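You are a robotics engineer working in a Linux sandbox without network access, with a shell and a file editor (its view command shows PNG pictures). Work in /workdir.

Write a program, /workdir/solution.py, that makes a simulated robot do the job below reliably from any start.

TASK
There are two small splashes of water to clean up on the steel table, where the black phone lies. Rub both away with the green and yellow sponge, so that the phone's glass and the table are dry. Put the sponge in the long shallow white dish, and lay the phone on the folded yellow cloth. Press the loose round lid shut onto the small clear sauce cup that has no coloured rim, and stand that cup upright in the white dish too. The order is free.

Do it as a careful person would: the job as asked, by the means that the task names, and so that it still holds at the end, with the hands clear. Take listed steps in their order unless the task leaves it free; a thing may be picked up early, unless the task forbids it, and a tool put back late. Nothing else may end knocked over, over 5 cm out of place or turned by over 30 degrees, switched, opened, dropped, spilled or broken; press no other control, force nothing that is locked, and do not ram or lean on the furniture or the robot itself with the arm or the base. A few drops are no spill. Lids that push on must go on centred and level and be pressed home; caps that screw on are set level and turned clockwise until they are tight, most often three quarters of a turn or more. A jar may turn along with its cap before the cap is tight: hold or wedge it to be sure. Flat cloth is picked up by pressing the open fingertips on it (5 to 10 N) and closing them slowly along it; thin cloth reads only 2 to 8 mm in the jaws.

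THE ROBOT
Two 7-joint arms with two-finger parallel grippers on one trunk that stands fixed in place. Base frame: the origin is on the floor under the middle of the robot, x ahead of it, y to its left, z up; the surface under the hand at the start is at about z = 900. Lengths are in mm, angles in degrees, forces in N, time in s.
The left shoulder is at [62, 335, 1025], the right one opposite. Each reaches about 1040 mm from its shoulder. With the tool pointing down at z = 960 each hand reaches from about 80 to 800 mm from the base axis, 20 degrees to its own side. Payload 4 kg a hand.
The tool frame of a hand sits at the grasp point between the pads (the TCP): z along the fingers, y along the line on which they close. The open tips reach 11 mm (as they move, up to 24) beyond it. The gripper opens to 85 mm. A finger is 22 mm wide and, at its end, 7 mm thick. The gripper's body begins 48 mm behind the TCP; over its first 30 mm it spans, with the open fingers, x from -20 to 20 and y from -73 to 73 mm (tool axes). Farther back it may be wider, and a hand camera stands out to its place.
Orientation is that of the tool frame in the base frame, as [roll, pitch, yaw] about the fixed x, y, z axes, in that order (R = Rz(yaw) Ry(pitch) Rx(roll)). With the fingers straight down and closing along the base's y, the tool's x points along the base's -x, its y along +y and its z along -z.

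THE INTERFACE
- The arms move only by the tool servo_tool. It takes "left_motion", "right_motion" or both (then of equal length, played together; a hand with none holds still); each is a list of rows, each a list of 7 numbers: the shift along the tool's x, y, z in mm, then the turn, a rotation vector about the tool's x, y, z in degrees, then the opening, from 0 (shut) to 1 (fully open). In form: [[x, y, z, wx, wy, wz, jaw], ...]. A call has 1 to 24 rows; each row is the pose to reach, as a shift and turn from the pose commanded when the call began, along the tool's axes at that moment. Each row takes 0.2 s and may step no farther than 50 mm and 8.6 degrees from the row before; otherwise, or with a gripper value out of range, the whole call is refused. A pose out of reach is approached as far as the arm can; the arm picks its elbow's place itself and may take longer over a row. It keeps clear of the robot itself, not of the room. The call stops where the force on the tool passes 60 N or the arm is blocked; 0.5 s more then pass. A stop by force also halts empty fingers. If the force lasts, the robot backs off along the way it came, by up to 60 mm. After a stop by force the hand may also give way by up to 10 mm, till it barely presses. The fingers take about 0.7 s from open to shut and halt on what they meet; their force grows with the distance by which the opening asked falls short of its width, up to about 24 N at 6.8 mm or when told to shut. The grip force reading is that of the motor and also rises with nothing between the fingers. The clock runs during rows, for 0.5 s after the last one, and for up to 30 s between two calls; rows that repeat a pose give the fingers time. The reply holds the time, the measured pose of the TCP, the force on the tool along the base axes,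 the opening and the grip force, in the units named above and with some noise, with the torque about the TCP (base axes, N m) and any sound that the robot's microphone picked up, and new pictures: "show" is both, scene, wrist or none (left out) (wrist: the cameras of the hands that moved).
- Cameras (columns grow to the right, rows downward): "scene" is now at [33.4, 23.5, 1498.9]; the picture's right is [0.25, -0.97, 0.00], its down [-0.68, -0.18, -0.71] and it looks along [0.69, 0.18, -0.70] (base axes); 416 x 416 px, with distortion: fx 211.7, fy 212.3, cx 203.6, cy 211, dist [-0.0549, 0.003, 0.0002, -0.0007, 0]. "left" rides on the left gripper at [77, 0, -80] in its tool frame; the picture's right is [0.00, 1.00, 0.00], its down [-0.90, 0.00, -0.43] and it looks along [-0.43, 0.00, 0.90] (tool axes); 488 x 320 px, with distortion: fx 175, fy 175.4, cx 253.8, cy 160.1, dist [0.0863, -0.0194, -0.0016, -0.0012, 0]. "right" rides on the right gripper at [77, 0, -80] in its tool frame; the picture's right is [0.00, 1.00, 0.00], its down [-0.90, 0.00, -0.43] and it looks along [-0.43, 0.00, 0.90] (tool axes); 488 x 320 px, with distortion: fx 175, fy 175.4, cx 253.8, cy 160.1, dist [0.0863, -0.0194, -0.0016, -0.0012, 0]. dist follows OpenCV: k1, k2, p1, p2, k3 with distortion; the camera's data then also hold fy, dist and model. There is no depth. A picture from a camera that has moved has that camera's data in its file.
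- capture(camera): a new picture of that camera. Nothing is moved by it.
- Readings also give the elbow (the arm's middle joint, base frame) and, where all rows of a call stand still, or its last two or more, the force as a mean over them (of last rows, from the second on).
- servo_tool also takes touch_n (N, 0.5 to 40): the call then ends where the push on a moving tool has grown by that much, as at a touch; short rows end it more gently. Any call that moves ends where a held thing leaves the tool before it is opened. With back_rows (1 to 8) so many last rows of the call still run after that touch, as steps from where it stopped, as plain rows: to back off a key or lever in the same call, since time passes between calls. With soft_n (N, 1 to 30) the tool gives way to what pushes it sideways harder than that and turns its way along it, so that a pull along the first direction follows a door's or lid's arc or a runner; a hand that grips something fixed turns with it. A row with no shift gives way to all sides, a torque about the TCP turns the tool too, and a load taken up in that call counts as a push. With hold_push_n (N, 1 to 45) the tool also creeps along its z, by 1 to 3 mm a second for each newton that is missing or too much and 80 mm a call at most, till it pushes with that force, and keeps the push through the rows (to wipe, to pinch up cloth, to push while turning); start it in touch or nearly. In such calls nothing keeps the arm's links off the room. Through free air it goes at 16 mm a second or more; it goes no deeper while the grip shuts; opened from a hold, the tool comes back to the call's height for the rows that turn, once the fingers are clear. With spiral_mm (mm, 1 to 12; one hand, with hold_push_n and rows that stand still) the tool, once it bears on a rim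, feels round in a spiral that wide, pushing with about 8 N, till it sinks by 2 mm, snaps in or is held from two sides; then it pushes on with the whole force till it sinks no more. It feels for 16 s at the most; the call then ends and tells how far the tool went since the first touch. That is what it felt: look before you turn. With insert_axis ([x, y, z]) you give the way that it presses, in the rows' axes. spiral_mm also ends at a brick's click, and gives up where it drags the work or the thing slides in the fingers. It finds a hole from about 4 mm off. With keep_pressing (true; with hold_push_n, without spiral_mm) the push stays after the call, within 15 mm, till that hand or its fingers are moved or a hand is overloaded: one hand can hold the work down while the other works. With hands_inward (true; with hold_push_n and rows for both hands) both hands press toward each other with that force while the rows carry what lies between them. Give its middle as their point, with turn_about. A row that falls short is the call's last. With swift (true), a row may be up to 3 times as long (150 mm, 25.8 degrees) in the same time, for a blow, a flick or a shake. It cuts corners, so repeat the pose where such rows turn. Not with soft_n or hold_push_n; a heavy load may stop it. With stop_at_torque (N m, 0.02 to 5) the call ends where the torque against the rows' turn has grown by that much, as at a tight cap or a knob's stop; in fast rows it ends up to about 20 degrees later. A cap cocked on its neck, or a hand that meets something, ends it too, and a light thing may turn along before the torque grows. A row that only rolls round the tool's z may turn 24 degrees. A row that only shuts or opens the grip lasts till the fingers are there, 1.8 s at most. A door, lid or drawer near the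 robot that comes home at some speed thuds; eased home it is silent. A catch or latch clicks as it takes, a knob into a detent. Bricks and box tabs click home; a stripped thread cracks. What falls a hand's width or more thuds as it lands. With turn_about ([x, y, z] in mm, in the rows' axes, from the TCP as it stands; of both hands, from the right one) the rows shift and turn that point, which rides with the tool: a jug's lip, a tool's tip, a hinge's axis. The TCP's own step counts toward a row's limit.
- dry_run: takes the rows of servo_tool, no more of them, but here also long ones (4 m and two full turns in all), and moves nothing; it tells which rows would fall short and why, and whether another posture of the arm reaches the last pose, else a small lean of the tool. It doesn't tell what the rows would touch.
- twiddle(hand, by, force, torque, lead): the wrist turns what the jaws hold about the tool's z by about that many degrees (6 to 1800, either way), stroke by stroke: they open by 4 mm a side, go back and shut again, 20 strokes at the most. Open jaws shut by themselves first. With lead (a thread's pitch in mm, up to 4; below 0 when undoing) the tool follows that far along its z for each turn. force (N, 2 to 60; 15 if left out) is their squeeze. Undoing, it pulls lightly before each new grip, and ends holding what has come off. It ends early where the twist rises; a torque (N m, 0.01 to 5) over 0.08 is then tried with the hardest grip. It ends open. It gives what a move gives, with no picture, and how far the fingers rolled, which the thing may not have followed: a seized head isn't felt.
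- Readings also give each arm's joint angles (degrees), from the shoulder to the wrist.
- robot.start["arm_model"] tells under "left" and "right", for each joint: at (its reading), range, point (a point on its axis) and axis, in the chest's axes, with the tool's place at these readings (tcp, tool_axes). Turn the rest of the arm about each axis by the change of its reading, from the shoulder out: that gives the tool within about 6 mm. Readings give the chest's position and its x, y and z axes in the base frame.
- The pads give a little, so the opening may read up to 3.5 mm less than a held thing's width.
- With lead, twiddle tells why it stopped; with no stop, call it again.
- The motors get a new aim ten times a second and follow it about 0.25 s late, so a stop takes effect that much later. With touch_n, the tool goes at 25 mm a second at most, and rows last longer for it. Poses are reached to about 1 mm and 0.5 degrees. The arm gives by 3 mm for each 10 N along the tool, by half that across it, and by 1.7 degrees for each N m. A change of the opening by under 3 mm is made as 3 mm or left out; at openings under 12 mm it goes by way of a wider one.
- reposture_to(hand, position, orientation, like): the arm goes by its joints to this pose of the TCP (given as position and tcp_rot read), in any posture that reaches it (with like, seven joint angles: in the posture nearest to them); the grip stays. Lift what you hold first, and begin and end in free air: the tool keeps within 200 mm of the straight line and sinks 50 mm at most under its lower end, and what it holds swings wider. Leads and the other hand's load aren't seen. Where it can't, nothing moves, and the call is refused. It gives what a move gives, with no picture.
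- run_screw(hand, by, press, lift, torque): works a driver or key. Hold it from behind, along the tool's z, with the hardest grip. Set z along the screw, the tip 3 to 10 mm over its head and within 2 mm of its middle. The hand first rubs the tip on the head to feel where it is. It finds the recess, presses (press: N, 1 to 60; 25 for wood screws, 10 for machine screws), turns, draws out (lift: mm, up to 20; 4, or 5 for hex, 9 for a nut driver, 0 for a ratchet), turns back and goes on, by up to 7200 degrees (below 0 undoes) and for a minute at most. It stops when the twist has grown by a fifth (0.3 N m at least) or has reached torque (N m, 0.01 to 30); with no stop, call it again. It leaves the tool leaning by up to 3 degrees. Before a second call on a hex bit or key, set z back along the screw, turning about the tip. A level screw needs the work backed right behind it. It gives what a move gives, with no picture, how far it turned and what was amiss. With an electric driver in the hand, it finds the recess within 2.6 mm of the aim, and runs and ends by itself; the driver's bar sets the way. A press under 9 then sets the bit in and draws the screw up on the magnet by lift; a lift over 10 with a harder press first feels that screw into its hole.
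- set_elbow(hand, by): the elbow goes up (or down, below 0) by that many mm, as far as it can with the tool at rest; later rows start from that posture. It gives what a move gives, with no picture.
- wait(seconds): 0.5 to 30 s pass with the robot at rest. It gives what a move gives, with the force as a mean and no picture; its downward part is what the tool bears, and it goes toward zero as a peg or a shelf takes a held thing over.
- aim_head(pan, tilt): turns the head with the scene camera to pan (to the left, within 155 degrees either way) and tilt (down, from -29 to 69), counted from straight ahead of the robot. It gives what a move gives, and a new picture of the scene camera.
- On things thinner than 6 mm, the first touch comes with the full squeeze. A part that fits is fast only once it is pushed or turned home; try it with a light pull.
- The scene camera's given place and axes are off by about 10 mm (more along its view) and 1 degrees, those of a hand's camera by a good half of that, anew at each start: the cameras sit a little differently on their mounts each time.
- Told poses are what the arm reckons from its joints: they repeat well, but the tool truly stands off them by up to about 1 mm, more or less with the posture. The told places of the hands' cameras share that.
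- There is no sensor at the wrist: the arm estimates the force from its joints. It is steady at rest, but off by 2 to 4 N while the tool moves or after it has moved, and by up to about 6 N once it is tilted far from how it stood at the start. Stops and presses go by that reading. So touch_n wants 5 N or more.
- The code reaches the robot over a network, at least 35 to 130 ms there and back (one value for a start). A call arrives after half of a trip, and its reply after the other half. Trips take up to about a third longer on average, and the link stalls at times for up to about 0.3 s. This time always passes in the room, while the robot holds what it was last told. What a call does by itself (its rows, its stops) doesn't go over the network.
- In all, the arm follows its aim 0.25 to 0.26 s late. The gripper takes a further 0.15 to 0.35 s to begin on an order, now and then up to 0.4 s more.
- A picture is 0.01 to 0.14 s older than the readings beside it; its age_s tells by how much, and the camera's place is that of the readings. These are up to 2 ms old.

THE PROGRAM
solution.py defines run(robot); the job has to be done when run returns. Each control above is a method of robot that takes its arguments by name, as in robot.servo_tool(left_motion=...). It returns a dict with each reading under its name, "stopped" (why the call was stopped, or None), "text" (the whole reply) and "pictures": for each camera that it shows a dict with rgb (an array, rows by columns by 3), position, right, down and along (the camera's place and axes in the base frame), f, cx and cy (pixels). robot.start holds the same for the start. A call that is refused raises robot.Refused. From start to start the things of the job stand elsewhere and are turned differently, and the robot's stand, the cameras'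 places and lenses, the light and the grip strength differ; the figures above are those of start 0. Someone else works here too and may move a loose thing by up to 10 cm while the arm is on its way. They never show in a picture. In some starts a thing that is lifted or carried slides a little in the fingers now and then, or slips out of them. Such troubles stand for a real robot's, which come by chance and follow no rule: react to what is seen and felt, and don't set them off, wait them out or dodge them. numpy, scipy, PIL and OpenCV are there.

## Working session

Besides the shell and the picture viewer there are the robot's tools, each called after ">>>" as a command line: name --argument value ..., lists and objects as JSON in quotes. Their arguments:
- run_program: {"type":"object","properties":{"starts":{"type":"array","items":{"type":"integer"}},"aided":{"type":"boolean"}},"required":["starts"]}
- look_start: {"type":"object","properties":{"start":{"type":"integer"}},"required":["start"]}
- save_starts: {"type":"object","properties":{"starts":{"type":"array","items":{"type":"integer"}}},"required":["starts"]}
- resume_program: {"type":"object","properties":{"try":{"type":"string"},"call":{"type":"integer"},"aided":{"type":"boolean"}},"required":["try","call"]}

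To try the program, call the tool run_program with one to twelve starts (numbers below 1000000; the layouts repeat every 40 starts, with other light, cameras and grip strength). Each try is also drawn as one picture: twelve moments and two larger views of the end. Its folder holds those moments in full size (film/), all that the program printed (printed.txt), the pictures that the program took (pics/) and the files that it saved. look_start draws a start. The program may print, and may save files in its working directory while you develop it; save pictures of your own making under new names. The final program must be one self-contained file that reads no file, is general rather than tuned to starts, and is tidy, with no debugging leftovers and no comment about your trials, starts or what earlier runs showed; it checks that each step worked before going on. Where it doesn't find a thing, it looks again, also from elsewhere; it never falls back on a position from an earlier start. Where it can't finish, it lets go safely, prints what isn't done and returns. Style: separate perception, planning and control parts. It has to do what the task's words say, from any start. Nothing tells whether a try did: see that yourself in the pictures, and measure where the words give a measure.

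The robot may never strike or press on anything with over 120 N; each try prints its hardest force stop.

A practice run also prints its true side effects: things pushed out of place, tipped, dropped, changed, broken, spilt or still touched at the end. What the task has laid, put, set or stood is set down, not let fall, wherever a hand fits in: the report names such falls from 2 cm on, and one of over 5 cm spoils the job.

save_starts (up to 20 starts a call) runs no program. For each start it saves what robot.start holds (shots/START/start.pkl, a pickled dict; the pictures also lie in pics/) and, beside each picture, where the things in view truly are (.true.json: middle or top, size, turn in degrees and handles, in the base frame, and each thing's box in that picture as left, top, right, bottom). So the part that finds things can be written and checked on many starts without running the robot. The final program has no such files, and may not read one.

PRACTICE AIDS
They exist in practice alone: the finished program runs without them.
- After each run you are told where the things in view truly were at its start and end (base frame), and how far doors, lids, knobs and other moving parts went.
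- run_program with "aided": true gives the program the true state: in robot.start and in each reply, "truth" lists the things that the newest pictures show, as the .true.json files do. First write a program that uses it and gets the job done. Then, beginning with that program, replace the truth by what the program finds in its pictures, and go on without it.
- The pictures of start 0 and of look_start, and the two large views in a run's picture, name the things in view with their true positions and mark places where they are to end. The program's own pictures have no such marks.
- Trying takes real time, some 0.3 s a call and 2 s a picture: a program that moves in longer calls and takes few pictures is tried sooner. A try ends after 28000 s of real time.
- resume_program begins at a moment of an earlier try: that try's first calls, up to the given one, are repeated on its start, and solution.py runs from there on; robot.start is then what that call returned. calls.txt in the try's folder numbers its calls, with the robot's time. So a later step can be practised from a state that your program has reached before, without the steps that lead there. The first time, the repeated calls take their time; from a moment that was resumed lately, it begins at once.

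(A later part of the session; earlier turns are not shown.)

```bash
cd /workdir && cat src/30_planning.py src/40_control.py
```

```text
# ======================================================================================
# Planning
# ======================================================================================

REACH = (300.0, 715.0)  # of the wrist from the shoulder
MOST_TWIST = 150.0      # of the heading from the arm's own direction
LEANS = (12.0, 20.0, 26.0, 31.0, 36.0, 41.0)
LIFT = 35.0             # things are carried at least this high
STROKE = 40.0           # the sponge goes this far from the middle of a splash
NEVER = 1000.0


@dataclass(frozen=True)
class Grip:
    width: float    # the opening with the thing between the pads
    squeeze: float  # the opening asked for
    tips: float     # height of the fingertips over the thing's base
    level: float    # height at which the pads bear on it


GRIPS = {SPONGE: Grip(47.0, 44.0, 11.0, 22.0), PHONE: Grip(74.0, 60.0, 1.0, 4.5),
         LID: Grip(78.0, 70.0, 1.0, 4.5), SHUT_CUP: Grip(78.0, 73.0, 20.0, 38.0)}


def fingertip(opening, lean):
    """The lowest edge of the fingers from the TCP: how far along the heading and how far down."""
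    tip, (cos, sin) = tip_reach(opening), direction(lean)
    return tip * sin - FINGER_WIDTH / 2 * cos, tip * cos + FINGER_WIDTH / 2 * sin


def central_hold(shape, hand, lean):
    """The hold with the thing's middle in the middle of what the leaning pads touch of it."""
    grip, (cos, sin) = GRIPS[shape], direction(lean)
    ahead, down = fingertip(grip.width, lean)
    over = grip.level - grip.tips
    rear = -over * sin / cos
    front = min(over * cos / sin, rear + FINGER_WIDTH / cos)
    return Hold(shape, hand, lean, np.array([ahead + (rear + front) / 2, 0.0]), grip.tips + down)


def fingertips_on(thing, hand, pose):
    """The pose, turned like another, that has the shut fingertips on the middle of a thing."""
    ahead, down = fingertip(0.0, pose.lean)
    touch = Hold(thing.shape, hand, pose.lean, np.array([ahead, 0.0]), down + thing.shape.height)
    return touch.pose(replace(thing, yaw=pose.heading))


def arm_direction(hand, xy):
    return bearing(xy[:2] - SHOULDERS[hand][:2])


def untwisted(hand, pose):
    """The same pose, with its heading counted the way that the wrist can turn."""
    along = arm_direction(hand, pose.xyz)
    return replace(pose, heading=along + wrap(pose.heading - along))


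def wrist(hand, pose):
    return pose.backed(WRIST_TO_TCP).xyz - SHOULDERS[hand]


def within_reach(hand, pose):
    """The pose, drawn toward the shoulder on its level as far as the arm needs."""
    arm = wrist(hand, pose)
    out, most = np.linalg.norm(arm[:2]), math.sqrt(REACH[1] ** 2 - arm[2] ** 2)
    return pose.shifted(at_height(arm[:2] * min(0.0, most / out - 1), 0.0))


def hand_points(pose):
    """Points on the lower parts of the open hand."""
    tip, half = tip_reach(FULL_OPENING), FULL_OPENING / 2
    finger = [(x, side * y, z) for side in (-1, 1) for x in (-11, 0, 11)
              for y, z in ((half, tip), (half + 7, tip), (half + 10, tip - 18), (half + 20, tip - 38))]
    body = [(x, y, z) for x, z in ((-20, -48), (20, -48), (-40, -90)) for y in range(-72, 73, 24)]
    return pose.xyz + np.array(finger + body) @ pose.axes.T


def gap(obstacle, points):
    """The least distance of points from a thing, negative inside it."""
    side = obstacle.distance(points) - obstacle.shape.flare
    if obstacle.shape is DISH:
        side = abs(side + DISH_WALL / 2) - DISH_WALL / 2
    over = points[:, 2] - obstacle.base - obstacle.shape.height
    return np.where((side > 0) & (over > 0), np.hypot(side, over), np.maximum(side, over)).min()


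def reach_cost(hand, pose, spare=0.0):
    stretch = np.linalg.norm(wrist(hand, pose))
    twist = abs(wrap(pose.heading - arm_direction(hand, pose.xyz)))
    if not REACH[0] < stretch < REACH[1] - spare or twist > MOST_TWIST:
        return NEVER
    return max(0.0, stretch + spare - 670) / 30 + (twist / 80) ** 2


def hand_cost(scene, hold, thing, spare=0.0):
    """How awkward it is to have the hand on a thing at this place; NEVER if it can't be."""
    pose = hold.pose(thing)
    cost = reach_cost(hold.hand, pose.shifted(LIFT * UP), spare)
    if cost >= NEVER:
        return NEVER
    points = hand_points(pose)
    obstacles = [other for other in scene.solids(thing.shape)
                 if other.base + other.shape.height > thing.base + 8]
    room = min([gap(other, points) for other in obstacles] + [20.0])
    clutter = scene.table.clutter(points).min()
    return cost + max(0.0, 12 - room) / 3 + max(0.0, 20 - clutter) / 10 if room > 1 else NEVER


@dataclass(frozen=True)
class Goal:
    """Places of which a held thing should reach one, each with its drawback."""
    places: list
    spare: float = 0.0  # reach to keep in hand there

    def best(self, scene, hold):
        """The cost of the best place for this hold, and the place; None for it if none will do."""
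        best = NEVER, None
        for drawback, place in sorted(self.places, key=lambda entry: entry[0]):
            if drawback >= best[0]:
                break
            cost = drawback + hand_cost(scene, hold, place, self.spare)
            if cost < best[0]:
                best = cost, place
        return best


def turned(thing, step=15):
    return [replace(thing, yaw=thing.yaw + turn) for turn in range(0, 360, step)]


def body_room(scene, thing):
    """The gap between a thing at this place and the others around it."""
    points = at_height(thing.outline(8.0)[0], thing.base + 1)
    return min([gap(other, points) for other in scene.solids(thing.shape)
                if other.base + other.shape.height > thing.base + 1] + [100.0])


def onto_cup(scene):
    cup = scene[CUP]
    return Goal([(0.0, place) for place in turned(Thing(LID, cup.xy, 0.0, cup.base + LID_SEAT))])


def into_dish(scene, shape):
    """The cup goes to the end away from the water, which leaves the nearer end for the sponge."""
    dish, places = scene[DISH], []
    away = np.sign(direction(dish.yaw) @ (dish.xy - scene[PHONE].xy))
    for along in (-70, -58, -40, -20, 20, 40, 58, 70):
        middle = Thing(shape, dish.xy + along * direction(dish.yaw), dish.yaw, dish.base + DISH_FLOOR)
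        for place in turned(middle):
            room = body_room(scene, place)
            drawback = max(0.0, 14 - room) / 3
            if shape is SHUT_CUP:
                drawback += 0.5 * (along * away < 0) + max(0.0, 58 - abs(along)) / 4
            if room > 4:
                places.append((drawback, place))
    return Goal(places)


def onto_cloth(scene):
    cloth = scene[CLOTH]
    shifts = [np.zeros(2)] + [15 * direction(angle) for angle in range(0, 360, 60)]
    return Goal([(np.linalg.norm(shift) / 8, place) for shift in shifts for place in
                 turned(Thing(PHONE, cloth.xy + shift, cloth.yaw, cloth.base + CLOTH.height))])


def onto_water(scene, surface):
    sponge = Thing(SPONGE, surface.xy, 0.0, surface.base + surface.shape.height)
    return Goal([(max(0.0, STROKE - body_room(scene, place)) / 20, place) for place in turned(sponge)],
                spare=STROKE - 10)


def onto_table(scene, thing):
    """Free spots, best those near the thing that both hands reach with ease."""
    spots = Grid(WORK_AREA, 30.0).xy.reshape(-1, 2)
    room = np.min([other.distance(spots) - 30 for other in scene.things.values()
                   if other.shape is not thing.shape] + [scene.table.room(spots)], axis=0)
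    farthest = np.max([np.linalg.norm(spots - shoulder[:2], axis=1) for shoulder in SHOULDERS.values()], axis=0)
    drawbacks = (np.maximum(0, farthest - 650) / 30 + np.linalg.norm(spots - thing.xy, axis=1) / 200
                 + np.maximum(0, thing.shape.radius + 20 - room) / 4)
    return Goal([(drawbacks[index], place) for index in np.argsort(drawbacks)[:15]
                 for place in turned(Thing(thing.shape, spots[index]), 30)])


def plan_pick(scene, thing, goals):
    """The hold and the hand's pose for a thing that serve the most goals best, or None."""
    best = NEVER, None
    for hand in SHOULDERS:
        for lean in LEANS:
            hold = central_hold(thing.shape, hand, lean)
            ways = Goal([(0.0, way) for way in turned(thing, 15 if thing.shape.round else 180)])
            cost, way = ways.best(scene, hold)
            if way is not None:
                cost += ((lean - 24) / 12) ** 2
                cost += sum(min(goal.best(scene, hold)[0], 100 / rank) for rank, goal in enumerate(goals, 1))
                if cost < best[0]:
                    best = cost, (hold, untwisted(hand, hold.pose(way)))
    return best[1]


def plan_pull(scene, thing):
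    """For a flat thing out of reach: a hand, its pose hooked behind it, and the pull; or None."""
    best = NEVER, None
    for distance in (60.0, 90.0, 120.0, 160.0):
        for way in turned(thing, 180):
            pull = -distance * direction(way.yaw - 90)
            passing = [replace(thing, xy=thing.xy + part * pull) for part in (0.3, 0.6, 1.0)]
            if min(body_room(scene, place) for place in passing) < 5 or not plan_pick(scene, passing[-1], []):
                continue
            for hand in SHOULDERS:
                for lean in LEANS[1:]:
                    ahead, down = fingertip(FULL_OPENING, lean)
                    behind = thing.shape.half_width + 14
                    hook = Hold(thing.shape, hand, lean, np.array([ahead - behind, 0.0]), down + 2.5, 90.0)
                    cost = hand_cost(scene, hook, way) + lean / 20 + abs(distance - 100) / 50
                    if cost < best[0]:
                        best = cost, (hand, untwisted(hand, hook.pose(way)), pull * (1 + 12 / distance))
    return best[1]


def carry_level(scene, thing, place):
    """How high a thing's base has to pass on the straight way to a place."""
    way = np.linspace(thing.xy, place.xy, 30)
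    tops = [other.base + other.shape.height for other in scene.solids(thing.shape)
            if other.distance(way).min() < max(thing.shape.radius, 55) + 20]
    return max([TABLE + LIFT] + [top + (16 if thing.shape is SPONGE else 10) for top in tops])


def plan_lookouts(scene, hold, view, target, place):
    """Places for a held thing, over the table and near its goal, that bring a target into view."""
    here = hold.thing(Pose(view.tcp, place.yaw - hold.turn, hold.lean))
    options = []
    for shift in [np.zeros(2)] + [far * direction(angle) for far in (60, 90, 130, 170)
                                  for angle in range(0, 360, 30)]:
        spot = replace(place, xy=place.xy + shift, base=TABLE)
        pose = hold.pose(replace(spot, base=carry_level(scene, here, spot)))
        if reach_cost(hold.hand, pose) < NEVER:
            detour = np.linalg.norm(spot.xy - here.xy) + 2 * np.linalg.norm(shift)
            risk = max(0.0, hold.shape.radius + 10 - scene.table.room(spot.xy))
            options.append((detour / 1200 + risk / 40 - view.share_seen(target, pose), spot))
    chosen = []
    for _, spot in sorted(options, key=lambda entry: entry[0]):
        if all(np.linalg.norm(spot.xy - other.xy) > 55 for other in chosen):
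            chosen.append(spot)
    return chosen[:3]


def camera_over(hand, xy, height, heading):
    """The pose that has the hand camera over a spot, or leaning out toward it if that is far."""
    for lean in (CAMERA_LEAN, 32.0, 40.0):
        pose = Pose(at_height(xy, TABLE + height), heading, lean)
        pose = pose.shifted(-pose.axes @ CAMERA_IN_TOOL)
        if np.linalg.norm(wrist(hand, pose)) < REACH[1]:
            break
    return untwisted(hand, within_reach(hand, pose))


def nearer_hand(xy):
    return min(SHOULDERS, key=lambda hand: np.linalg.norm(SHOULDERS[hand][:2] - xy))


def plan_views(hand, thing):
    """Poses for close looks at a thing, from above and then from either side."""
    along, height = arm_direction(hand, thing.xy), 150 + 0.7 * thing.shape.radius + thing.base - TABLE
    return [camera_over(hand, thing.xy - 15 * direction(along) + aside * direction(along + 90),
                        height + abs(aside) / 2, along - aside / 3) for aside in (0.0, 55.0, -55.0)]


def plan_survey(hand, number):
    """Poses that together show the table, each time from elsewhere.

    Their headings differ, to reveal the camera's mount.
    """
    shift = 35 * (number > 1) * direction(100 * number)
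    spots = {"right": ((450, -170, -10), (640, -190, -25), (700, -30, 30), (560, 20, 75), (420, 0, 25)),
             "left": ((430, 380, 10), (600, 330, 30), (690, 120, -25), (540, 60, -75), (400, 170, -20))}
    return [camera_over(hand, shift + (x, y), 330.0, heading) for x, y, heading in spots[hand]]


def parking(hand):
    return Pose(np.array([340.0, 1.45 * SHOULDERS[hand][1], 1200.0]), 0.0, 0.0)


def plan_travel(hand, start, end):
    """Waypoints for an empty hand: over the clutter, unless the way is short."""
    if np.linalg.norm((end.xyz - start.xyz)[:2]) < 130 and abs(end.heading - start.heading) < 45:
        level = max(start.xyz[2], end.xyz[2])
    else:
        level = max(start.xyz[2], end.xyz[2], TABLE + 150)
    return [within_reach(hand, pose.shifted((level - pose.xyz[2]) * UP)) for pose in (start, end)] + [end]


# ======================================================================================
# Control
# ======================================================================================

class Arm:
    """One arm with its gripper and camera."""

    def __init__(self, robot, hand):
        self.robot, self.hand = robot, hand
        roll = robot.start[f"{hand}_joint angles"][6] * (1 if hand == "right" else -1)
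        self.pose = Pose(np.zeros(3), arm_direction(hand, robot.start[f"{hand}_position"]) + roll, 0.0)
        self.asked = FULL_OPENING
        self.snapped = False
        self._read(robot.start)

    def _read(self, reply):
        self.tool = Rotation.from_euler("xyz", reply[f"{self.hand}_tcp_rot"], degrees=True).as_matrix()
        heading = self.pose.heading + wrap(bearing(self.tool[:, 1]) + 90 - self.pose.heading)
        lean = bearing((-self.tool[2, 2], self.tool[:2, 2] @ direction(heading)))
        self.pose = Pose(np.array(reply[f"{self.hand}_position"], float), heading, lean)
        self.force = np.array(reply[f"{self.hand}_force"], float)
        self.opening = reply[f"{self.hand}_opening"]
        self.snapped |= "snap" in reply["text"] or "click" in reply["text"]

    @property
    def gripping(self):
        return self.opening > self.asked + 1.0

    def _send(self, steps, **options):
        """Run rows of (shift in the base frame, turn in the tool's); why they stopped, or None."""
        rows = [[*map(float, shift @ self.tool), *map(float, turn), self.asked / FULL_OPENING]
                for shift, turn in steps]
        reply = self.robot.servo_tool(**{f"{self.hand}_motion": rows}, **options)
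        self._read(reply)
        return reply["stopped"]

    def _follow(self, waypoints, step, **options):
        poses, last = [], self.pose
        for pose in waypoints:
            turn = abs(pose.heading - last.heading) + abs(pose.lean - last.lean)
            count = math.ceil(max(np.linalg.norm(pose.xyz - last.xyz) / step, turn / min(7.0, 2 + step / 6)))
            poses += [last.toward(pose, (index + 1) / count) for index in range(count)]
            last = pose
        for first in range(0, len(poses), 22):
            stopped = self._send([(pose.xyz - self.pose.xyz,
                                   Rotation.from_matrix(self.tool.T @ pose.axes).as_rotvec(degrees=True))
                                  for pose in poses[first:first + 22]], **options)
            if stopped:
                return stopped
        return None

    def move(self, *waypoints, step=38.0):
        """Go through free air, by at most `step` in each row."""
        stopped = self._follow(waypoints, step)
        if stopped or np.linalg.norm(self.pose.xyz - waypoints[-1].xyz) > 15:
            raise Trouble(f"the {self.hand} arm did not arrive ({stopped or 'out of reach'})")

    def feel(self, pose, force, step=2.0):
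        """Go slowly toward a pose; whether something was touched on the way."""
        return self._stopped_by_touch(self._follow([pose], step, touch_n=force))

    def nudge(self, shifts):
        """Shift the aim of a hand that is in touch with something."""
        self._stopped_by_touch(self._send([(shift, np.zeros(3)) for shift in shifts]))

    def press(self, force, depth):
        """Push down till the force is reached, the hand has sunk by `depth` or something snaps."""
        lowest = self.pose.xyz[2] - depth
        for _ in range(15):
            if self.snapped or self.force[2] > force or self.pose.xyz[2] < lowest:
                break
            self.nudge([-0.8 * UP, -1.6 * UP, -2.4 * UP])

    def ease_off(self):
        """Take the push off what the hand presses on; the arm is about as stiff as 1 N a mm."""
        self.nudge([part * max(0.0, self.force[2] - 3.0) * UP for part in (0.25, 0.5, 0.75, 1.0)])

    def _stopped_by_touch(self, stopped):
        if stopped and "as much as was asked" not in stopped:
            raise Trouble(f"the {self.hand} arm {stopped}")
        return bool(stopped)

    def grip(self, opening):
        self.asked = opening
        self._send([(np.zeros(3), np.zeros(3))] * 2)

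    def look(self, mount):
        picture = self.robot.capture(camera=self.hand)["pictures"][self.hand]
        return View(self.hand, picture, self.pose.xyz, self.tool, self.opening, mount)
```

```bash
cd /workdir && cat src/50_task.py
```

```text
# ======================================================================================
# The job
# ======================================================================================

HOVER = 70.0        # a hand looks at what it will take from this far back
STILL = {CUP: 2.0, DISH: 4.0, PHONE: 4.0, CLOTH: 10.0}  # two looks at a thing at rest agree so well
SEATED = 3.5        # a lid this near its place has the cup's rim inside its skirt
WET = 0.9
ROUNDS = 30


class Hands:
    """The skills that the job is made of.  One arm works while the other stands aside."""

    def __init__(self, robot):
        self.arms = {hand: Arm(robot, hand) for hand in SHOULDERS}
        self.scene = Scene()
        self.arm = self.hold = self.view = None
        self.surveys = 0

    def park(self, arm):
        arm.move(*plan_travel(arm.hand, arm.pose, parking(arm.hand)))

    def travel(self, hand, pose):
        if self.arm not in (None, self.arms[hand]):
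            self.park(self.arm)
        self.arm = self.arms[hand]
        self.arm.move(*plan_travel(hand, self.arm.pose, pose))

    def look(self):
        """A view from the working hand, which also shows how a held thing sits in it."""
        self.view = self.arm.look(self.scene.mounts[self.arm.hand])
        if self.hold is not None:
            hold = see_hold(self.view, self.hold, self.arm.pose)
            if not (hold if self.hold.shape is SPONGE else self.arm.gripping):
                raise Trouble(f"the {self.hold.shape.name} has slipped out")
            self.hold = hold or self.hold
        return self.view

    def views_from(self, hand, poses):
        views = []
        for pose in poses:
            self.travel(hand, pose)
            views.append(self.look())
        return views

    def survey_views(self):
        self.surveys += 1
        return [view for hand in ("left", "right")
                for view in self.views_from(hand, plan_survey(hand, self.surveys))]

    def close_views(self, thing):
        hand = nearer_hand(thing.xy)
        return self.views_from(hand, plan_views(hand, thing))

    def inspect(self, shape):
        """Look closely at a thing, from up to three sides; whether it was found."""
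        hand = nearer_hand(self.scene[shape].xy)
        return any(self.scene.update(self.views_from(hand, [pose]), shape)
                   for pose in plan_views(hand, self.scene[shape]))

    def find_again(self, shape):
        if not (self.scene.update([self.look()], shape) or self.inspect(shape)):
            raise Trouble(f"the {shape.name} is not where it was")
        return self.scene[shape]

    def held(self):
        return self.hold.thing(self.arm.pose)

    def pick(self, shape, goals):
        """Take a thing with the hand and the lean that suit its goals, and lift it."""
        hold, pose = self.line_up(shape, goals)
        arm, grip, thing = self.arm, GRIPS[shape], self.scene[shape]
        if arm.feel(pose.backed(8), 8.0, step=5.0) or arm.feel(pose, 8.0):
            raise Trouble(f"the fingers met something on their way to the {shape.name}")
        seen = match_near([self.look()], thing, 15.0, 1.5, turn=6.0)
        if seen.score < shape.least_score or seen.apart(thing) > 6:
            raise Trouble(f"the {shape.name} is no longer between the fingers")
        arm.grip(grip.squeeze)
        if abs(arm.opening - grip.width) > 4:
            raise Trouble(f"the fingers closed to {arm.opening} mm on the {shape.name}")
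        self.hold = hold
        del self.scene.things[shape]
        self.lift(carry_level(self.scene, thing, thing))
        self.look()
        return thing

    def line_up(self, shape, goals):
        """Bring a hand over a thing until a look from there confirms the planned hold."""
        for _ in range(5):
            thing = self.scene[shape]
            plan = plan_pick(self.scene, thing, goals)
            if plan is None:
                self.pull_closer(shape)
                continue
            hold, pose = plan
            self.travel(hold.hand, pose.backed(HOVER))
            seen = self.find_again(shape)
            if seen.apart(thing) < 8 and self.arm.hand == hold.hand:
                turn = 0.0 if shape.round else wrap(seen.yaw - pose.heading, 180)
                pose = hold.pose(replace(seen, yaw=pose.heading + turn))
                self.arm.move(pose.backed(HOVER - 25))
                return hold, pose
        raise Trouble(f"no hand gets a hold on the {shape.name}")

    def pull_closer(self, shape):
        """Hook the open fingers behind a thing that is out of reach and slide it nearer."""
        for _ in range(3):
            thing = self.scene[shape]
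            plan = plan_pull(self.scene, thing)
            if plan is None:
                break
            hand, pose, pull = plan
            self.travel(hand, pose.backed(HOVER + 20))
            if self.scene.update([self.look()], shape) and self.scene[shape].apart(thing) < 4:
                self.arm.move(pose.backed(30))
                if self.arm.feel(pose.backed(8), 8.0, step=5.0) or self.arm.feel(pose, 8.0):
                    break
                end = pose.shifted(at_height(pull, 0.0))
                self.arm.move(end, step=10.0)
                self.arm.move(end.shifted(at_height(-0.08 * pull, 0.0)), end.shifted(HOVER * UP), step=15.0)
                self.scene.things[shape] = replace(thing, xy=thing.xy + pull)
                self.find_again(shape)
                return
        raise Trouble(f"the {shape.name} is out of reach")

    def lift(self, level):
        rise = level - self.held().base
        if rise > 3:
            pose = replace(self.arm.pose, lean=self.hold.lean).shifted(rise * UP)
            self.arm.move(within_reach(self.hold.hand, pose), step=10.0)

    def carry(self, place):
        """Bring the held thing over a place, as low as the things on the way allow."""
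        level = max(carry_level(self.scene, self.held(), place), place.base + 12)
        self.lift(level)
        over = untwisted(self.hold.hand, self.hold.pose(replace(place, base=level)))
        self.arm.move(over.shifted(max(0.0, self.held().base - level) * UP), over, step=24.0)

    def lookouts(self, target, place):
        """Carry the held thing to spots near a place that bring a target into view, and look."""
        for spot in plan_lookouts(self.scene, self.hold, self.view, target, place):
            self.carry(spot)
            yield self.look()

    def bring(self, target, make_goal):
        """Carry the held thing over the best place that a target offers; None if out of reach."""
        place, settled = make_goal().best(self.scene, self.hold)[1], False
        for _ in range(8):
            if place is None:
                return None
            before = self.scene[target]
            if settled:
                self.carry(place)
                if not self.scene.has_moved([self.look()], target):
                    self.carry(place)
                    return place
            if not any(self.scene.update([view], target) for view in self.lookouts(before, place)):
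                break
            settled = self.scene[target].apart(before) < STILL[target]
            place = make_goal().best(self.scene, self.hold)[1]
        raise Trouble(f"the {target.name} is not where it was")

    def lower(self, place, spare):
        """Lower the held thing on to a place; how far over it the touch came."""
        pose = untwisted(self.hold.hand, self.hold.pose(place))
        if not (self.arm.feel(pose.shifted(10 * UP), 6.0, step=5.0)
                or self.arm.feel(pose.shifted(-spare * UP), 5.0, step=1.2)):
            raise Trouble(f"the {place.shape.name} met nothing to rest on")
        return self.held().base - place.base

    def release(self):
        thing = self.held()
        self.arm.grip(FULL_OPENING)
        self.hold = None
        self.scene.things[thing.shape] = replace(thing, base=self.scene.level(thing.shape, thing.xy))
        self.arm.move(self.arm.pose.backed(HOVER), step=12.0)

    def set_down(self, place):
        if self.lower(place, 12.0) > 8:
            raise Trouble(f"the {place.shape.name} came to rest too high")
        self.release()
        self.find_again(place.shape)

    def set_aside(self):
        """Put the held thing on a free spot of the table, where either hand can take it."""
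        place = onto_table(self.scene, self.held()).best(self.scene, self.hold)[1]
        if place is None:
            raise Trouble(f"there is no free spot for the {self.hold.shape.name}")
        self.carry(place)
        self.set_down(place)

    def deliver(self, target, make_goal):
        """Set the held thing down on its target, or aside for the other hand if that is too far."""
        place = self.bring(target, make_goal)
        if place is None:
            self.set_aside()
        else:
            self.set_down(place)

    def still_holds(self):
        if self.hold is None or self.hold.shape is not SPONGE:
            return self.hold is not None and self.arm.gripping
        return see_hold(self.arm.look(self.scene.mounts[self.arm.hand]), self.hold, self.arm.pose) is not None

    def let_go(self):
        """Free the working hand after trouble, without letting anything fall."""
        arm = self.arm
        if self.still_holds():
            try:
                self.set_aside()
                return
            except (Trouble, arm.robot.Refused):
                if self.still_holds() and arm.force[2] < 3:
                    arm.feel(arm.pose.shifted((TABLE - arm.pose.xyz[2]) * UP), 5.0)
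        self.hold = None
        if arm is not None:
            arm.grip(FULL_OPENING)
            if arm.pose.xyz[2] < TABLE + 2 * HOVER:
                arm.move(arm.pose.backed(HOVER), step=12.0)


class Job(Hands):
    """The steps of the job, each chosen from what the scene shows to be still undone."""

    def __init__(self, robot):
        super().__init__(robot)
        self.wet = [PHONE, SPLASH]
        self.lid_fast = self.checked = False

    def undone(self):
        """What is still to do, in words, with the step that does it."""
        scene = self.scene
        steps = [("the lid is not on the cup", self.shut_cup, SHUT_CUP not in scene.things),
                 ("the cup is not in the dish", self.stow_cup, not scene.rests_on(SHUT_CUP, DISH)),
                 ("the water is not wiped up", self.wipe_up, bool(self.wet)),
                 ("the sponge is not in the dish", self.wipe_up, not scene.rests_on(SPONGE, DISH)),
                 ("the phone is not on the cloth", self.stow_phone, not scene.rests_on(PHONE, CLOTH)),
                 ("the result is not checked", self.check, not self.checked)]
        return [(words, step) for words, step, to_do in steps if to_do]

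    def begin(self):
        for arm in self.arms.values():
            arm.move(replace(arm.pose, xyz=at_height(arm.pose.xyz[:2], 1200.0)), parking(arm.hand))
        self.take_stock()

    def take_stock(self):
        """Free the hand, survey the table and check the faint things from close by."""
        self.let_go()
        views = self.survey_views()
        if SPLASH in self.scene.things:
            self.scene.later_survey(views)
        else:
            self.scene.first_survey(views)
        for shape in (LID, CUP, SHUT_CUP):
            if shape in self.scene.things:
                self.confirm(views, shape)
        if SPLASH not in self.scene.things:
            self.confirm_splash(views)
        self.checked = False

    def confirm(self, views, shape):
        """Inspect a thing, and try the next likeliest places if it isn't there."""
        refuted = []
        for _ in range(4):
            if self.inspect(shape):
                return
            refuted.append(self.scene[shape])
            self.scene.things[shape] = self.scene.match(views, shape, refuted=refuted)
        del self.scene.things[shape]

    def confirm_splash(self, views):
        scene, refuted = self.scene, []
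        for _ in range(4):
            splash = find_splash(views, scene.solids() + refuted, scene.table)
            close = self.close_views(splash)
            wet_spot(close, splash)
            seen = find_splash(close, scene.solids(), scene.table, near=splash.xy)
            if seen.score > SPLASH.least_score:
                scene.things[SPLASH] = seen
                scene.table.add([seen])
                return
            refuted.append(splash)
        raise Trouble("the splash on the table was not found")

    def shut_cup(self):
        self.lid_fast = False
        self.pick(LID, [onto_cup(self.scene)])
        self.fit_lid()

    def fit_lid(self):
        """Set the held lid on the cup, work it over the rim if need be, and press it home."""
        place = self.bring(CUP, lambda: onto_cup(self.scene))
        if place is None:
            self.set_aside()
            return
        arm = self.arm
        arm.snapped = False
        if self.lower(place, 5.0) > 10:
            raise Trouble("the lid met something over the cup")
        for force in (6.0, 10.0, 14.0):
            if not arm.snapped and self.held().base > place.base + SEATED:
                arm.press(force, 6.0)
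                arm.nudge([at_height(2.5 * direction(angle), 0.0) for angle in range(0, 721, 45)] + [0 * UP])
        seated = self.held().base < place.base + SEATED
        if seated:
            arm.press(20.0, 5.0)
        arm.ease_off()
        if not (seated or arm.snapped):
            raise Trouble("the lid did not sit down level on the cup")
        self.hold = replace(self.hold, shape=SHUT_CUP, rise=self.hold.rise + LID_SEAT)
        del self.scene.things[CUP]
        self.release()
        if not arm.snapped:
            self.press_lid()
        self.lid_fast = arm.snapped

    def press_lid(self):
        """Press on the middle of the lid with the shut fingertips."""
        arm, cup = self.arm, self.find_again(SHUT_CUP)
        pose = fingertips_on(cup, arm.hand, arm.pose)
        self.travel(arm.hand, pose.shifted(40 * UP))
        arm.grip(0.0)
        if arm.feel(pose.shifted(10 * UP), 6.0, step=5.0) or arm.feel(pose.shifted(-10 * UP), 5.0, step=1.2):
            arm.press(25.0, 8.0)
            arm.ease_off()
        arm.move(pose.shifted(50 * UP), step=12.0)
        arm.grip(FULL_OPENING)

    def stow_cup(self):
        """Take the cup by its lid, which also tries whether that is fast, and stand it in the dish."""
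        cup = replace(self.pick(SHUT_CUP, [into_dish(self.scene, SHUT_CUP)]), shape=CUP)
        if not self.lid_fast:
            view = next(self.lookouts(cup, self.held()))
            if match_near([view], cup, 10.0, 2.0).score > CUP.least_score:
                self.scene.things[CUP] = cup
                self.hold = replace(self.hold, shape=LID, rise=self.hold.rise - LID_SEAT)
                self.fit_lid()
                return
        self.deliver(DISH, lambda: into_dish(self.scene, SHUT_CUP))

    def wipe_up(self):
        scene = self.scene
        self.pick(SPONGE, [onto_water(scene, scene[shape]) for shape in self.wet] + [into_dish(scene, SPONGE)])
        for shape in list(self.wet):
            if self.rub_phone() if shape is PHONE else self.rub_table():
                self.wet.remove(shape)
        if self.wet:
            self.set_aside()
        else:
            self.deliver(DISH, lambda: into_dish(scene, SPONGE))

    def rub(self, place, ease, along, across):
        """Press the sponge on a place, ease off by so much, and rub round in an ellipse."""
        self.lower(place, 12.0)
        self.arm.nudge([ease * UP])
        angles = np.arange(1, 25) * 30.0
        sizes = np.minimum(1, np.minimum(angles, angles[::-1] - 30) / 120)
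        for _ in range(2):
            self.arm.nudge([at_height(size * direction(angle) @ [along, across], 0.0)
                            for angle, size in zip(angles, sizes)])
        self.lift(carry_level(self.scene, place, place))
        self.look()

    def rub_table(self):
        for along, across in ((20, 20), (25, STROKE), (STROKE, 12)):
            place = onto_water(self.scene, self.scene[SPLASH]).best(self.scene, self.hold)[1]
            if place is None:
                return False
            self.carry(place)
            self.rub(place, 0.0, along * direction(place.yaw), across * direction(place.yaw + 90))
        return True

    def rub_phone(self):
        for ease in (4.0, 2.5):
            place = self.bring(PHONE, lambda: onto_water(self.scene, self.scene[PHONE]))
            if place is None:
                return False
            yaw = self.scene[PHONE].yaw
            self.rub(place, ease, 32 * direction(yaw), 10 * direction(yaw + 90))
        return True

    def check_dry(self, shape):
        views = self.close_views(self.scene[shape])
        if shape is PHONE and not self.scene.update(views, PHONE):
            raise Trouble("the phone is not where it was")
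        if wet_spot(views, self.scene[shape]).score > WET:
            self.wet.append(shape)

    def stow_phone(self):
        for shape in (SPLASH, PHONE):
            self.check_dry(shape)
        if not self.wet:
            self.pick(PHONE, [onto_cloth(self.scene)])
            self.deliver(CLOTH, lambda: onto_cloth(self.scene))

    def check(self):
        for shape in (CLOTH, PHONE, DISH, SHUT_CUP, SPONGE):
            self.find_again(shape)
        self.checked = True

    def finish(self):
        if self.hold is not None or self.arm.asked < FULL_OPENING:
            self.let_go()
        self.park(self.arm)


def succeeds(step, robot):
    try:
        step()
    except (Trouble, robot.Refused) as trouble:
        print(f"Trouble: {trouble}.")
        return False
    return True


def run(robot):
    job = Job(robot)
    going_well = succeeds(job.begin, robot)
    for _ in range(ROUNDS):
        if going_well and not job.undone():
            break
        going_well = succeeds(job.undone()[0][1] if going_well else job.take_stock, robot)
    succeeds(job.finish, robot)
    for words, _ in job.undone():
        print(f"Not done: {words}.")
```

```bash
cd /workdir && cat dev/hook.py dev/build.sh dev/tr.sh dev/sub.py dev/L.py; ls runs; ls dev
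```

```text
# ---------------- development hook (not part of the final file) ----------------
import pickle, traceback, sys, time as _time
np.set_printoptions(suppress=True, linewidth=200, precision=1)
_EXTRA_WET = True
_LOG = []; _TXT = open('trace.txt', 'w'); _TRUTH = {}
_NAMES = {'sponge':'sponge','phone':'mobile phone','dish':'ladle rest','lid':'sauce cup lid','cup':'sauce cup','cloth':'folded cleaning cloth','shut cup':'sauce cup lid'}
_state = {'n': 0, 't': 0, 'ctx': []}
def _say(*a):
    print(f"{_state['n']:3d} {_state['t']:6.1f}", '  ' * len(_state['ctx']), *a, file=_TXT, flush=True)
def _desc(th):
    if th is None: return 'None'
    s = f"{th.shape.name} {th.xy} yaw {th.yaw:.0f} base {th.base:.1f} s={th.score:.2f}"
    t = _TRUTH.get(_NAMES.get(th.shape.name))
    if t: s += f" err {th.xy - t['centre'][:2]} z {t['centre'][2]} tilt {t.get('tilt')}"
    return s
class _Robot:
    def __init__(s, r): s.r = r; s.start = r.start; s.Refused = r.Refused
    def __getattr__(s, name):
        def call(**kw):
            rep = getattr(s.r, name)(**kw); _state['n'] += 1
            if rep.get('time') is not None: _state['t'] = rep['time']
            for t in rep.get('truth', []) or []:
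                if 'centre' in t:
                    o = _TRUTH.get(t['name'])
                    if o and np.linalg.norm(np.array(o['centre']) - t['centre']) > 3 and t['name'] in _NAMES.values():
                        _say('   truth moved', t['name'], o['centre'], '->', t['centre'], t.get('tilt', ''))
                    _TRUTH[t['name']] = t
            s.last = rep
            if name == 'servo_tool':
                h = 'left' if 'left_motion' in kw else 'right'
                ex = [l for l in rep['text'].split('\n') if l and not l.startswith(('left', 'right', 'chest', 'head', 'time'))]
                if ex or rep['stopped'] or 'touch_n' in kw or _state['ctx'][-1:] in (['fit_lid'], ['rub'], ['press_lid'], ['pull_closer']):
                    _say('.', h[0], np.array(rep[h + '_position']), 'F', np.array(rep[h + '_force']), 'w', rep[h + '_opening'], rep['stopped'] or '', [e[:150] for e in ex if not e.lower().startswith('stopped')] or '')
            return rep
        return call
_JOB = []
_init = Job.__init__
def _init2(self, robot): _init(self, robot); _JOB.append(self)
Job.__init__ = _init2
def _HOLD():
    h = _JOB[0].hold
    return h and (h.shape.name, h.hand, h.lean, h.offset, h.rise, h.turn)
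def _THINGS(): return {t.shape.name: (t.xy, t.yaw, t.base) for t in _JOB[0].scene.things.values()}
_look = Arm.look
def _logged_look(self, mount):
    v = _look(self, mount); rep = self.robot.last
    pic = dict(rep['pictures'][self.hand]); del pic['rgb']
    _LOG.append(dict(n=_state['n'], hand=self.hand, pic=pic, pose=(self.pose.xyz, self.pose.heading, self.pose.lean), tool=self.tool, opening=self.opening, mount=mount, ctx=list(_state['ctx']), hold=_HOLD(), things=_THINGS(), truth=dict(_TRUTH)))
    return v
Arm.look = _logged_look
def _wrap(owner, name, show=None):
    f = owner[name] if isinstance(owner, dict) else getattr(owner, name, None)
    if f is None: return
    def g(*a, **k):
        if show is None: _say(name, *[x.name if isinstance(x, Shape) else _desc(x) if isinstance(x, Thing) else '' for x in a[1:]])
        _state['ctx'].append(name)
        try: r = f(*a, **k)
        except Exception as e:
            if not getattr(e, 'told', 0): _say('!!', repr(e)); e.told = 1
            raise
        finally: _state['ctx'].pop()
        if show: _say(name, '->', show(r, *a))
        return r
    if isinstance(owner, dict): owner[name] = g
    else: setattr(owner, name, g)
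for _n in 'take_stock confirm_splash shut_cup fit_lid press_lid stow_cup wipe_up rub rub_table rub_phone check_dry stow_phone check pick pull_closer bring set_aside set_down let_go inspect'.split(): _wrap(Job, _n)
_wrap(Job, 'lower', lambda r, *a: r if r is None else round(r, 1))
_wrap(Scene, 'match', lambda r, *a: _desc(r))
_wrap(Scene, 'first_survey', lambda r, s, v: f"{s.mounts} " + ' | '.join(_desc(t) for t in s.things.values()))
_wrap(globals(), 'see_hold', lambda r, v, h, p: r and f"off {r.offset} turn {r.turn:.1f} w {v.opening} " + _desc(r.thing(p)))
_wrap(globals(), 'wet_spot', lambda r, v, s: s.shape.name + ' ' + _desc(r))
_wrap(Job, 'line_up', lambda r, *a: f"{r[0].hand} lean {r[0].lean} heading {r[1].heading:.0f} stretch {np.linalg.norm(wrist(r[0].hand, r[1])):.0f}")
_wrap(globals(), 'find_splash', lambda r, *a: _desc(r))
_wrap(Scene, 'has_moved', lambda r, *a: r)
if _EXTRA_WET:
    _cs = Job.confirm_splash
    def _cs2(self, views):
        _cs(self, views); _state['ctx'].append('wetphone'); v = self.close_views(self.scene[PHONE]); self.scene.update(v, PHONE); wet_spot(v, self.scene[PHONE]); _state['ctx'].pop()
    Job.confirm_splash = _cs2
_run = run
def run(robot):
    t0 = _time.process_time()
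    try: _run(_Robot(robot))
    except Exception: _say(traceback.format_exc()); print('CRASH', traceback.format_exc()[-400:])
    _say('end, cpu', round(_time.process_time() - t0))
    pickle.dump(_LOG, open('log.pkl', 'wb'))
#!/bin/bash
cd /workdir; cat src/*.py > solution.py
[ "$1" = final ] || cat dev/hook.py >> solution.py
python -c "import ast;ast.parse(open('solution.py').read())"; wc -l solution.py
#!/bin/bash
# tr.sh rundir [from] [to]
sed -e 's/stopped in row [0-9]* ([a-z]* hand): the force on the tool changed by as much as was asked.*as the tool got/TOUCH/' -e 's/  */ /g' /workdir/runs/$1/trace.txt | awk -v a=${2:-0} -v b=${3:-9999} '($1+0>=a && $1+0<=b)' | cut -c1-${4:-170}
def sub(p,*pairs):
    p='/workdir/src/'+[f for f in __import__('os').listdir('/workdir/src') if f.startswith(str(p))][0]
    s=open(p).read()
    for a,b in pairs:
        assert s.count(a)==1,(p,a,s.count(a)); s=s.replace(a,b)
    open(p,'w').write(s)
def between(p,a,b,new):
    p='/workdir/src/'+[f for f in __import__('os').listdir('/workdir/src') if f.startswith(str(p))][0]
    s=open(p).read(); i=s.index(a); j=s.index(b,i+1) if b else len(s)
    open(p,'w').write(s[:i]+new+s[j:])
"""offline harness: load the looks of a run as Views"""
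import pickle, glob, sys, os, numpy as np, cv2
from PIL import Image
_src=''.join(open(f).read() for f in sorted(glob.glob('/workdir/src/*.py')))
import types
S=types.ModuleType('S'); sys.modules['S']=S; exec(compile(_src,'solution_src','exec'),S.__dict__)
globals().update({k:v for k,v in S.__dict__.items() if not k.startswith('__')})
np.set_printoptions(suppress=True, linewidth=200, precision=1)
NAMES={'sponge':'sponge','phone':'mobile phone','dish':'ladle rest','lid':'sauce cup lid','cup':'sauce cup','cloth':'folded cleaning cloth','shut cup':'sauce cup lid'}
class Run:
    def __init__(s,name):
        s.dir=glob.glob(f'/workdir/runs/{name}*')[0]
        s.log=pickle.load(open(s.dir+'/log.pkl','rb'))
        s.files=[f for f in sorted(glob.glob(s.dir+'/pics/*.png'),key=lambda f:int(os.path.basename(f).split('_')[0])) if not os.path.basename(f).startswith('000_') and 'scene' not in f]
        assert len(s.files)==len(s.log),(len(s.files),len(s.log))
        s.byn={e['n']:i for i,e in enumerate(s.log)}
    def rgb(s,n): return np.array(Image.open(s.files[s.byn[n]]).convert('RGB'))
    def e(s,n): return s.log[s.byn[n]]
    def view(s,n,mount=None):
        e=s.e(n); pic=dict(e['pic'],rgb=s.rgb(n))
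        if mount is None: mount=[x['mount'] for x in s.log if x['hand']==e['hand']][-1]
        return View(e['hand'],pic,e['pose'][0],e['tool'],e['opening'],mount)
    def pose(s,n): return Pose(*s.e(n)['pose'])
    def truth(s,n,shape): return s.e(n)['truth'].get(NAMES[shape.name])
    def ns(s,ctx=None): return [e['n'] for e in s.log if ctx is None or ctx in e['ctx']]
def sheet(ims,out,ncols=3,scale=1.0):
    ims=[cv2.resize(i,None,fx=scale,fy=scale,interpolation=cv2.INTER_CUBIC) if scale!=1 else i for i in ims]
    h=max(i.shape[0] for i in ims); w=max(i.shape[1] for i in ims)
    o=np.zeros((h*((len(ims)+ncols-1)//ncols),w*ncols,3),np.uint8)
    for k,i in enumerate(ims):
        if i.ndim==2: i=np.dstack([i]*3)
        o[k//ncols*h:k//ncols*h+i.shape[0],k%ncols*w:k%ncols*w+i.shape[1]]=i
    Image.fromarray(o).save(out)
def label(im,t):
    im=np.ascontiguousarray(im); cv2.putText(im,str(t),(4,14),0,0.45,(255,0,0),1); return im
def draw(im,view,thing,col=(255,0,0),z=None):
    u,v=view.project(at_height(thing.outline(6.0)[0],thing.base+(thing.shape.top if z is None else z)))
    for a,b in zip(u,v):
        if 0<=a<im.shape[1] and 0<=b<im.shape[0]: im[int(b),int(a)]=col
    return im
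def load009(d):
    L=pickle.load(open(d+'/log.pkl','rb')); V=[]; T={}
    M=pickle.load(open(d+'/m.pkl','rb'))
    for r in L[1:]:
        cam=list(r['pictures'])[0]
        for t in r['truth']:
            if 'centre' in t: T[t['name']]=t
        if cam=='scene': continue
        V.append((cam,r))
    return V,T,M
SH={s.name:s for s in (SPONGE,PHONE,DISH,CLOTH,LID,CUP,SHUT_CUP,SPLASH)}
def hold_of(e): h=e['hold']; return h and Hold(SH[h[0]],*h[1:])
def scene_of(e):
    s=Scene(); s.things={SH[k]:Thing(SH[k],*v) for k,v in e['things'].items()}; return s
def pct(x,p=(0,10,50,90,100),d=2): return np.percentile(x,p).round(d).tolist() if len(x) else None
002_start1
004_start0
005_start0
006_start0
007_start0
008_start0
009_start0
009_start1
009_start13
009_start3
009_start4
009_start8
010_start0
011_start0
012_start5
013_start5
014_start5
015_start5
016_start0
016_start11
016_start2
016_start34
017_start2
L.py
build.sh
core0.py
e1.py
e2.py
e3.py
e4.py
e5.py
e6.py
e7.py
e8.py
h.py
hook.py
kin.py
m1.png
m2.png
mont.py
p1.py
sheet.py
sub.py
t1.py
t2.py
t3.py
t4.py
tab.py
tab2.py
tr.sh
v.png
v2.png
v3.py
v4.py
vis0.py
x1.py
x2.py
```

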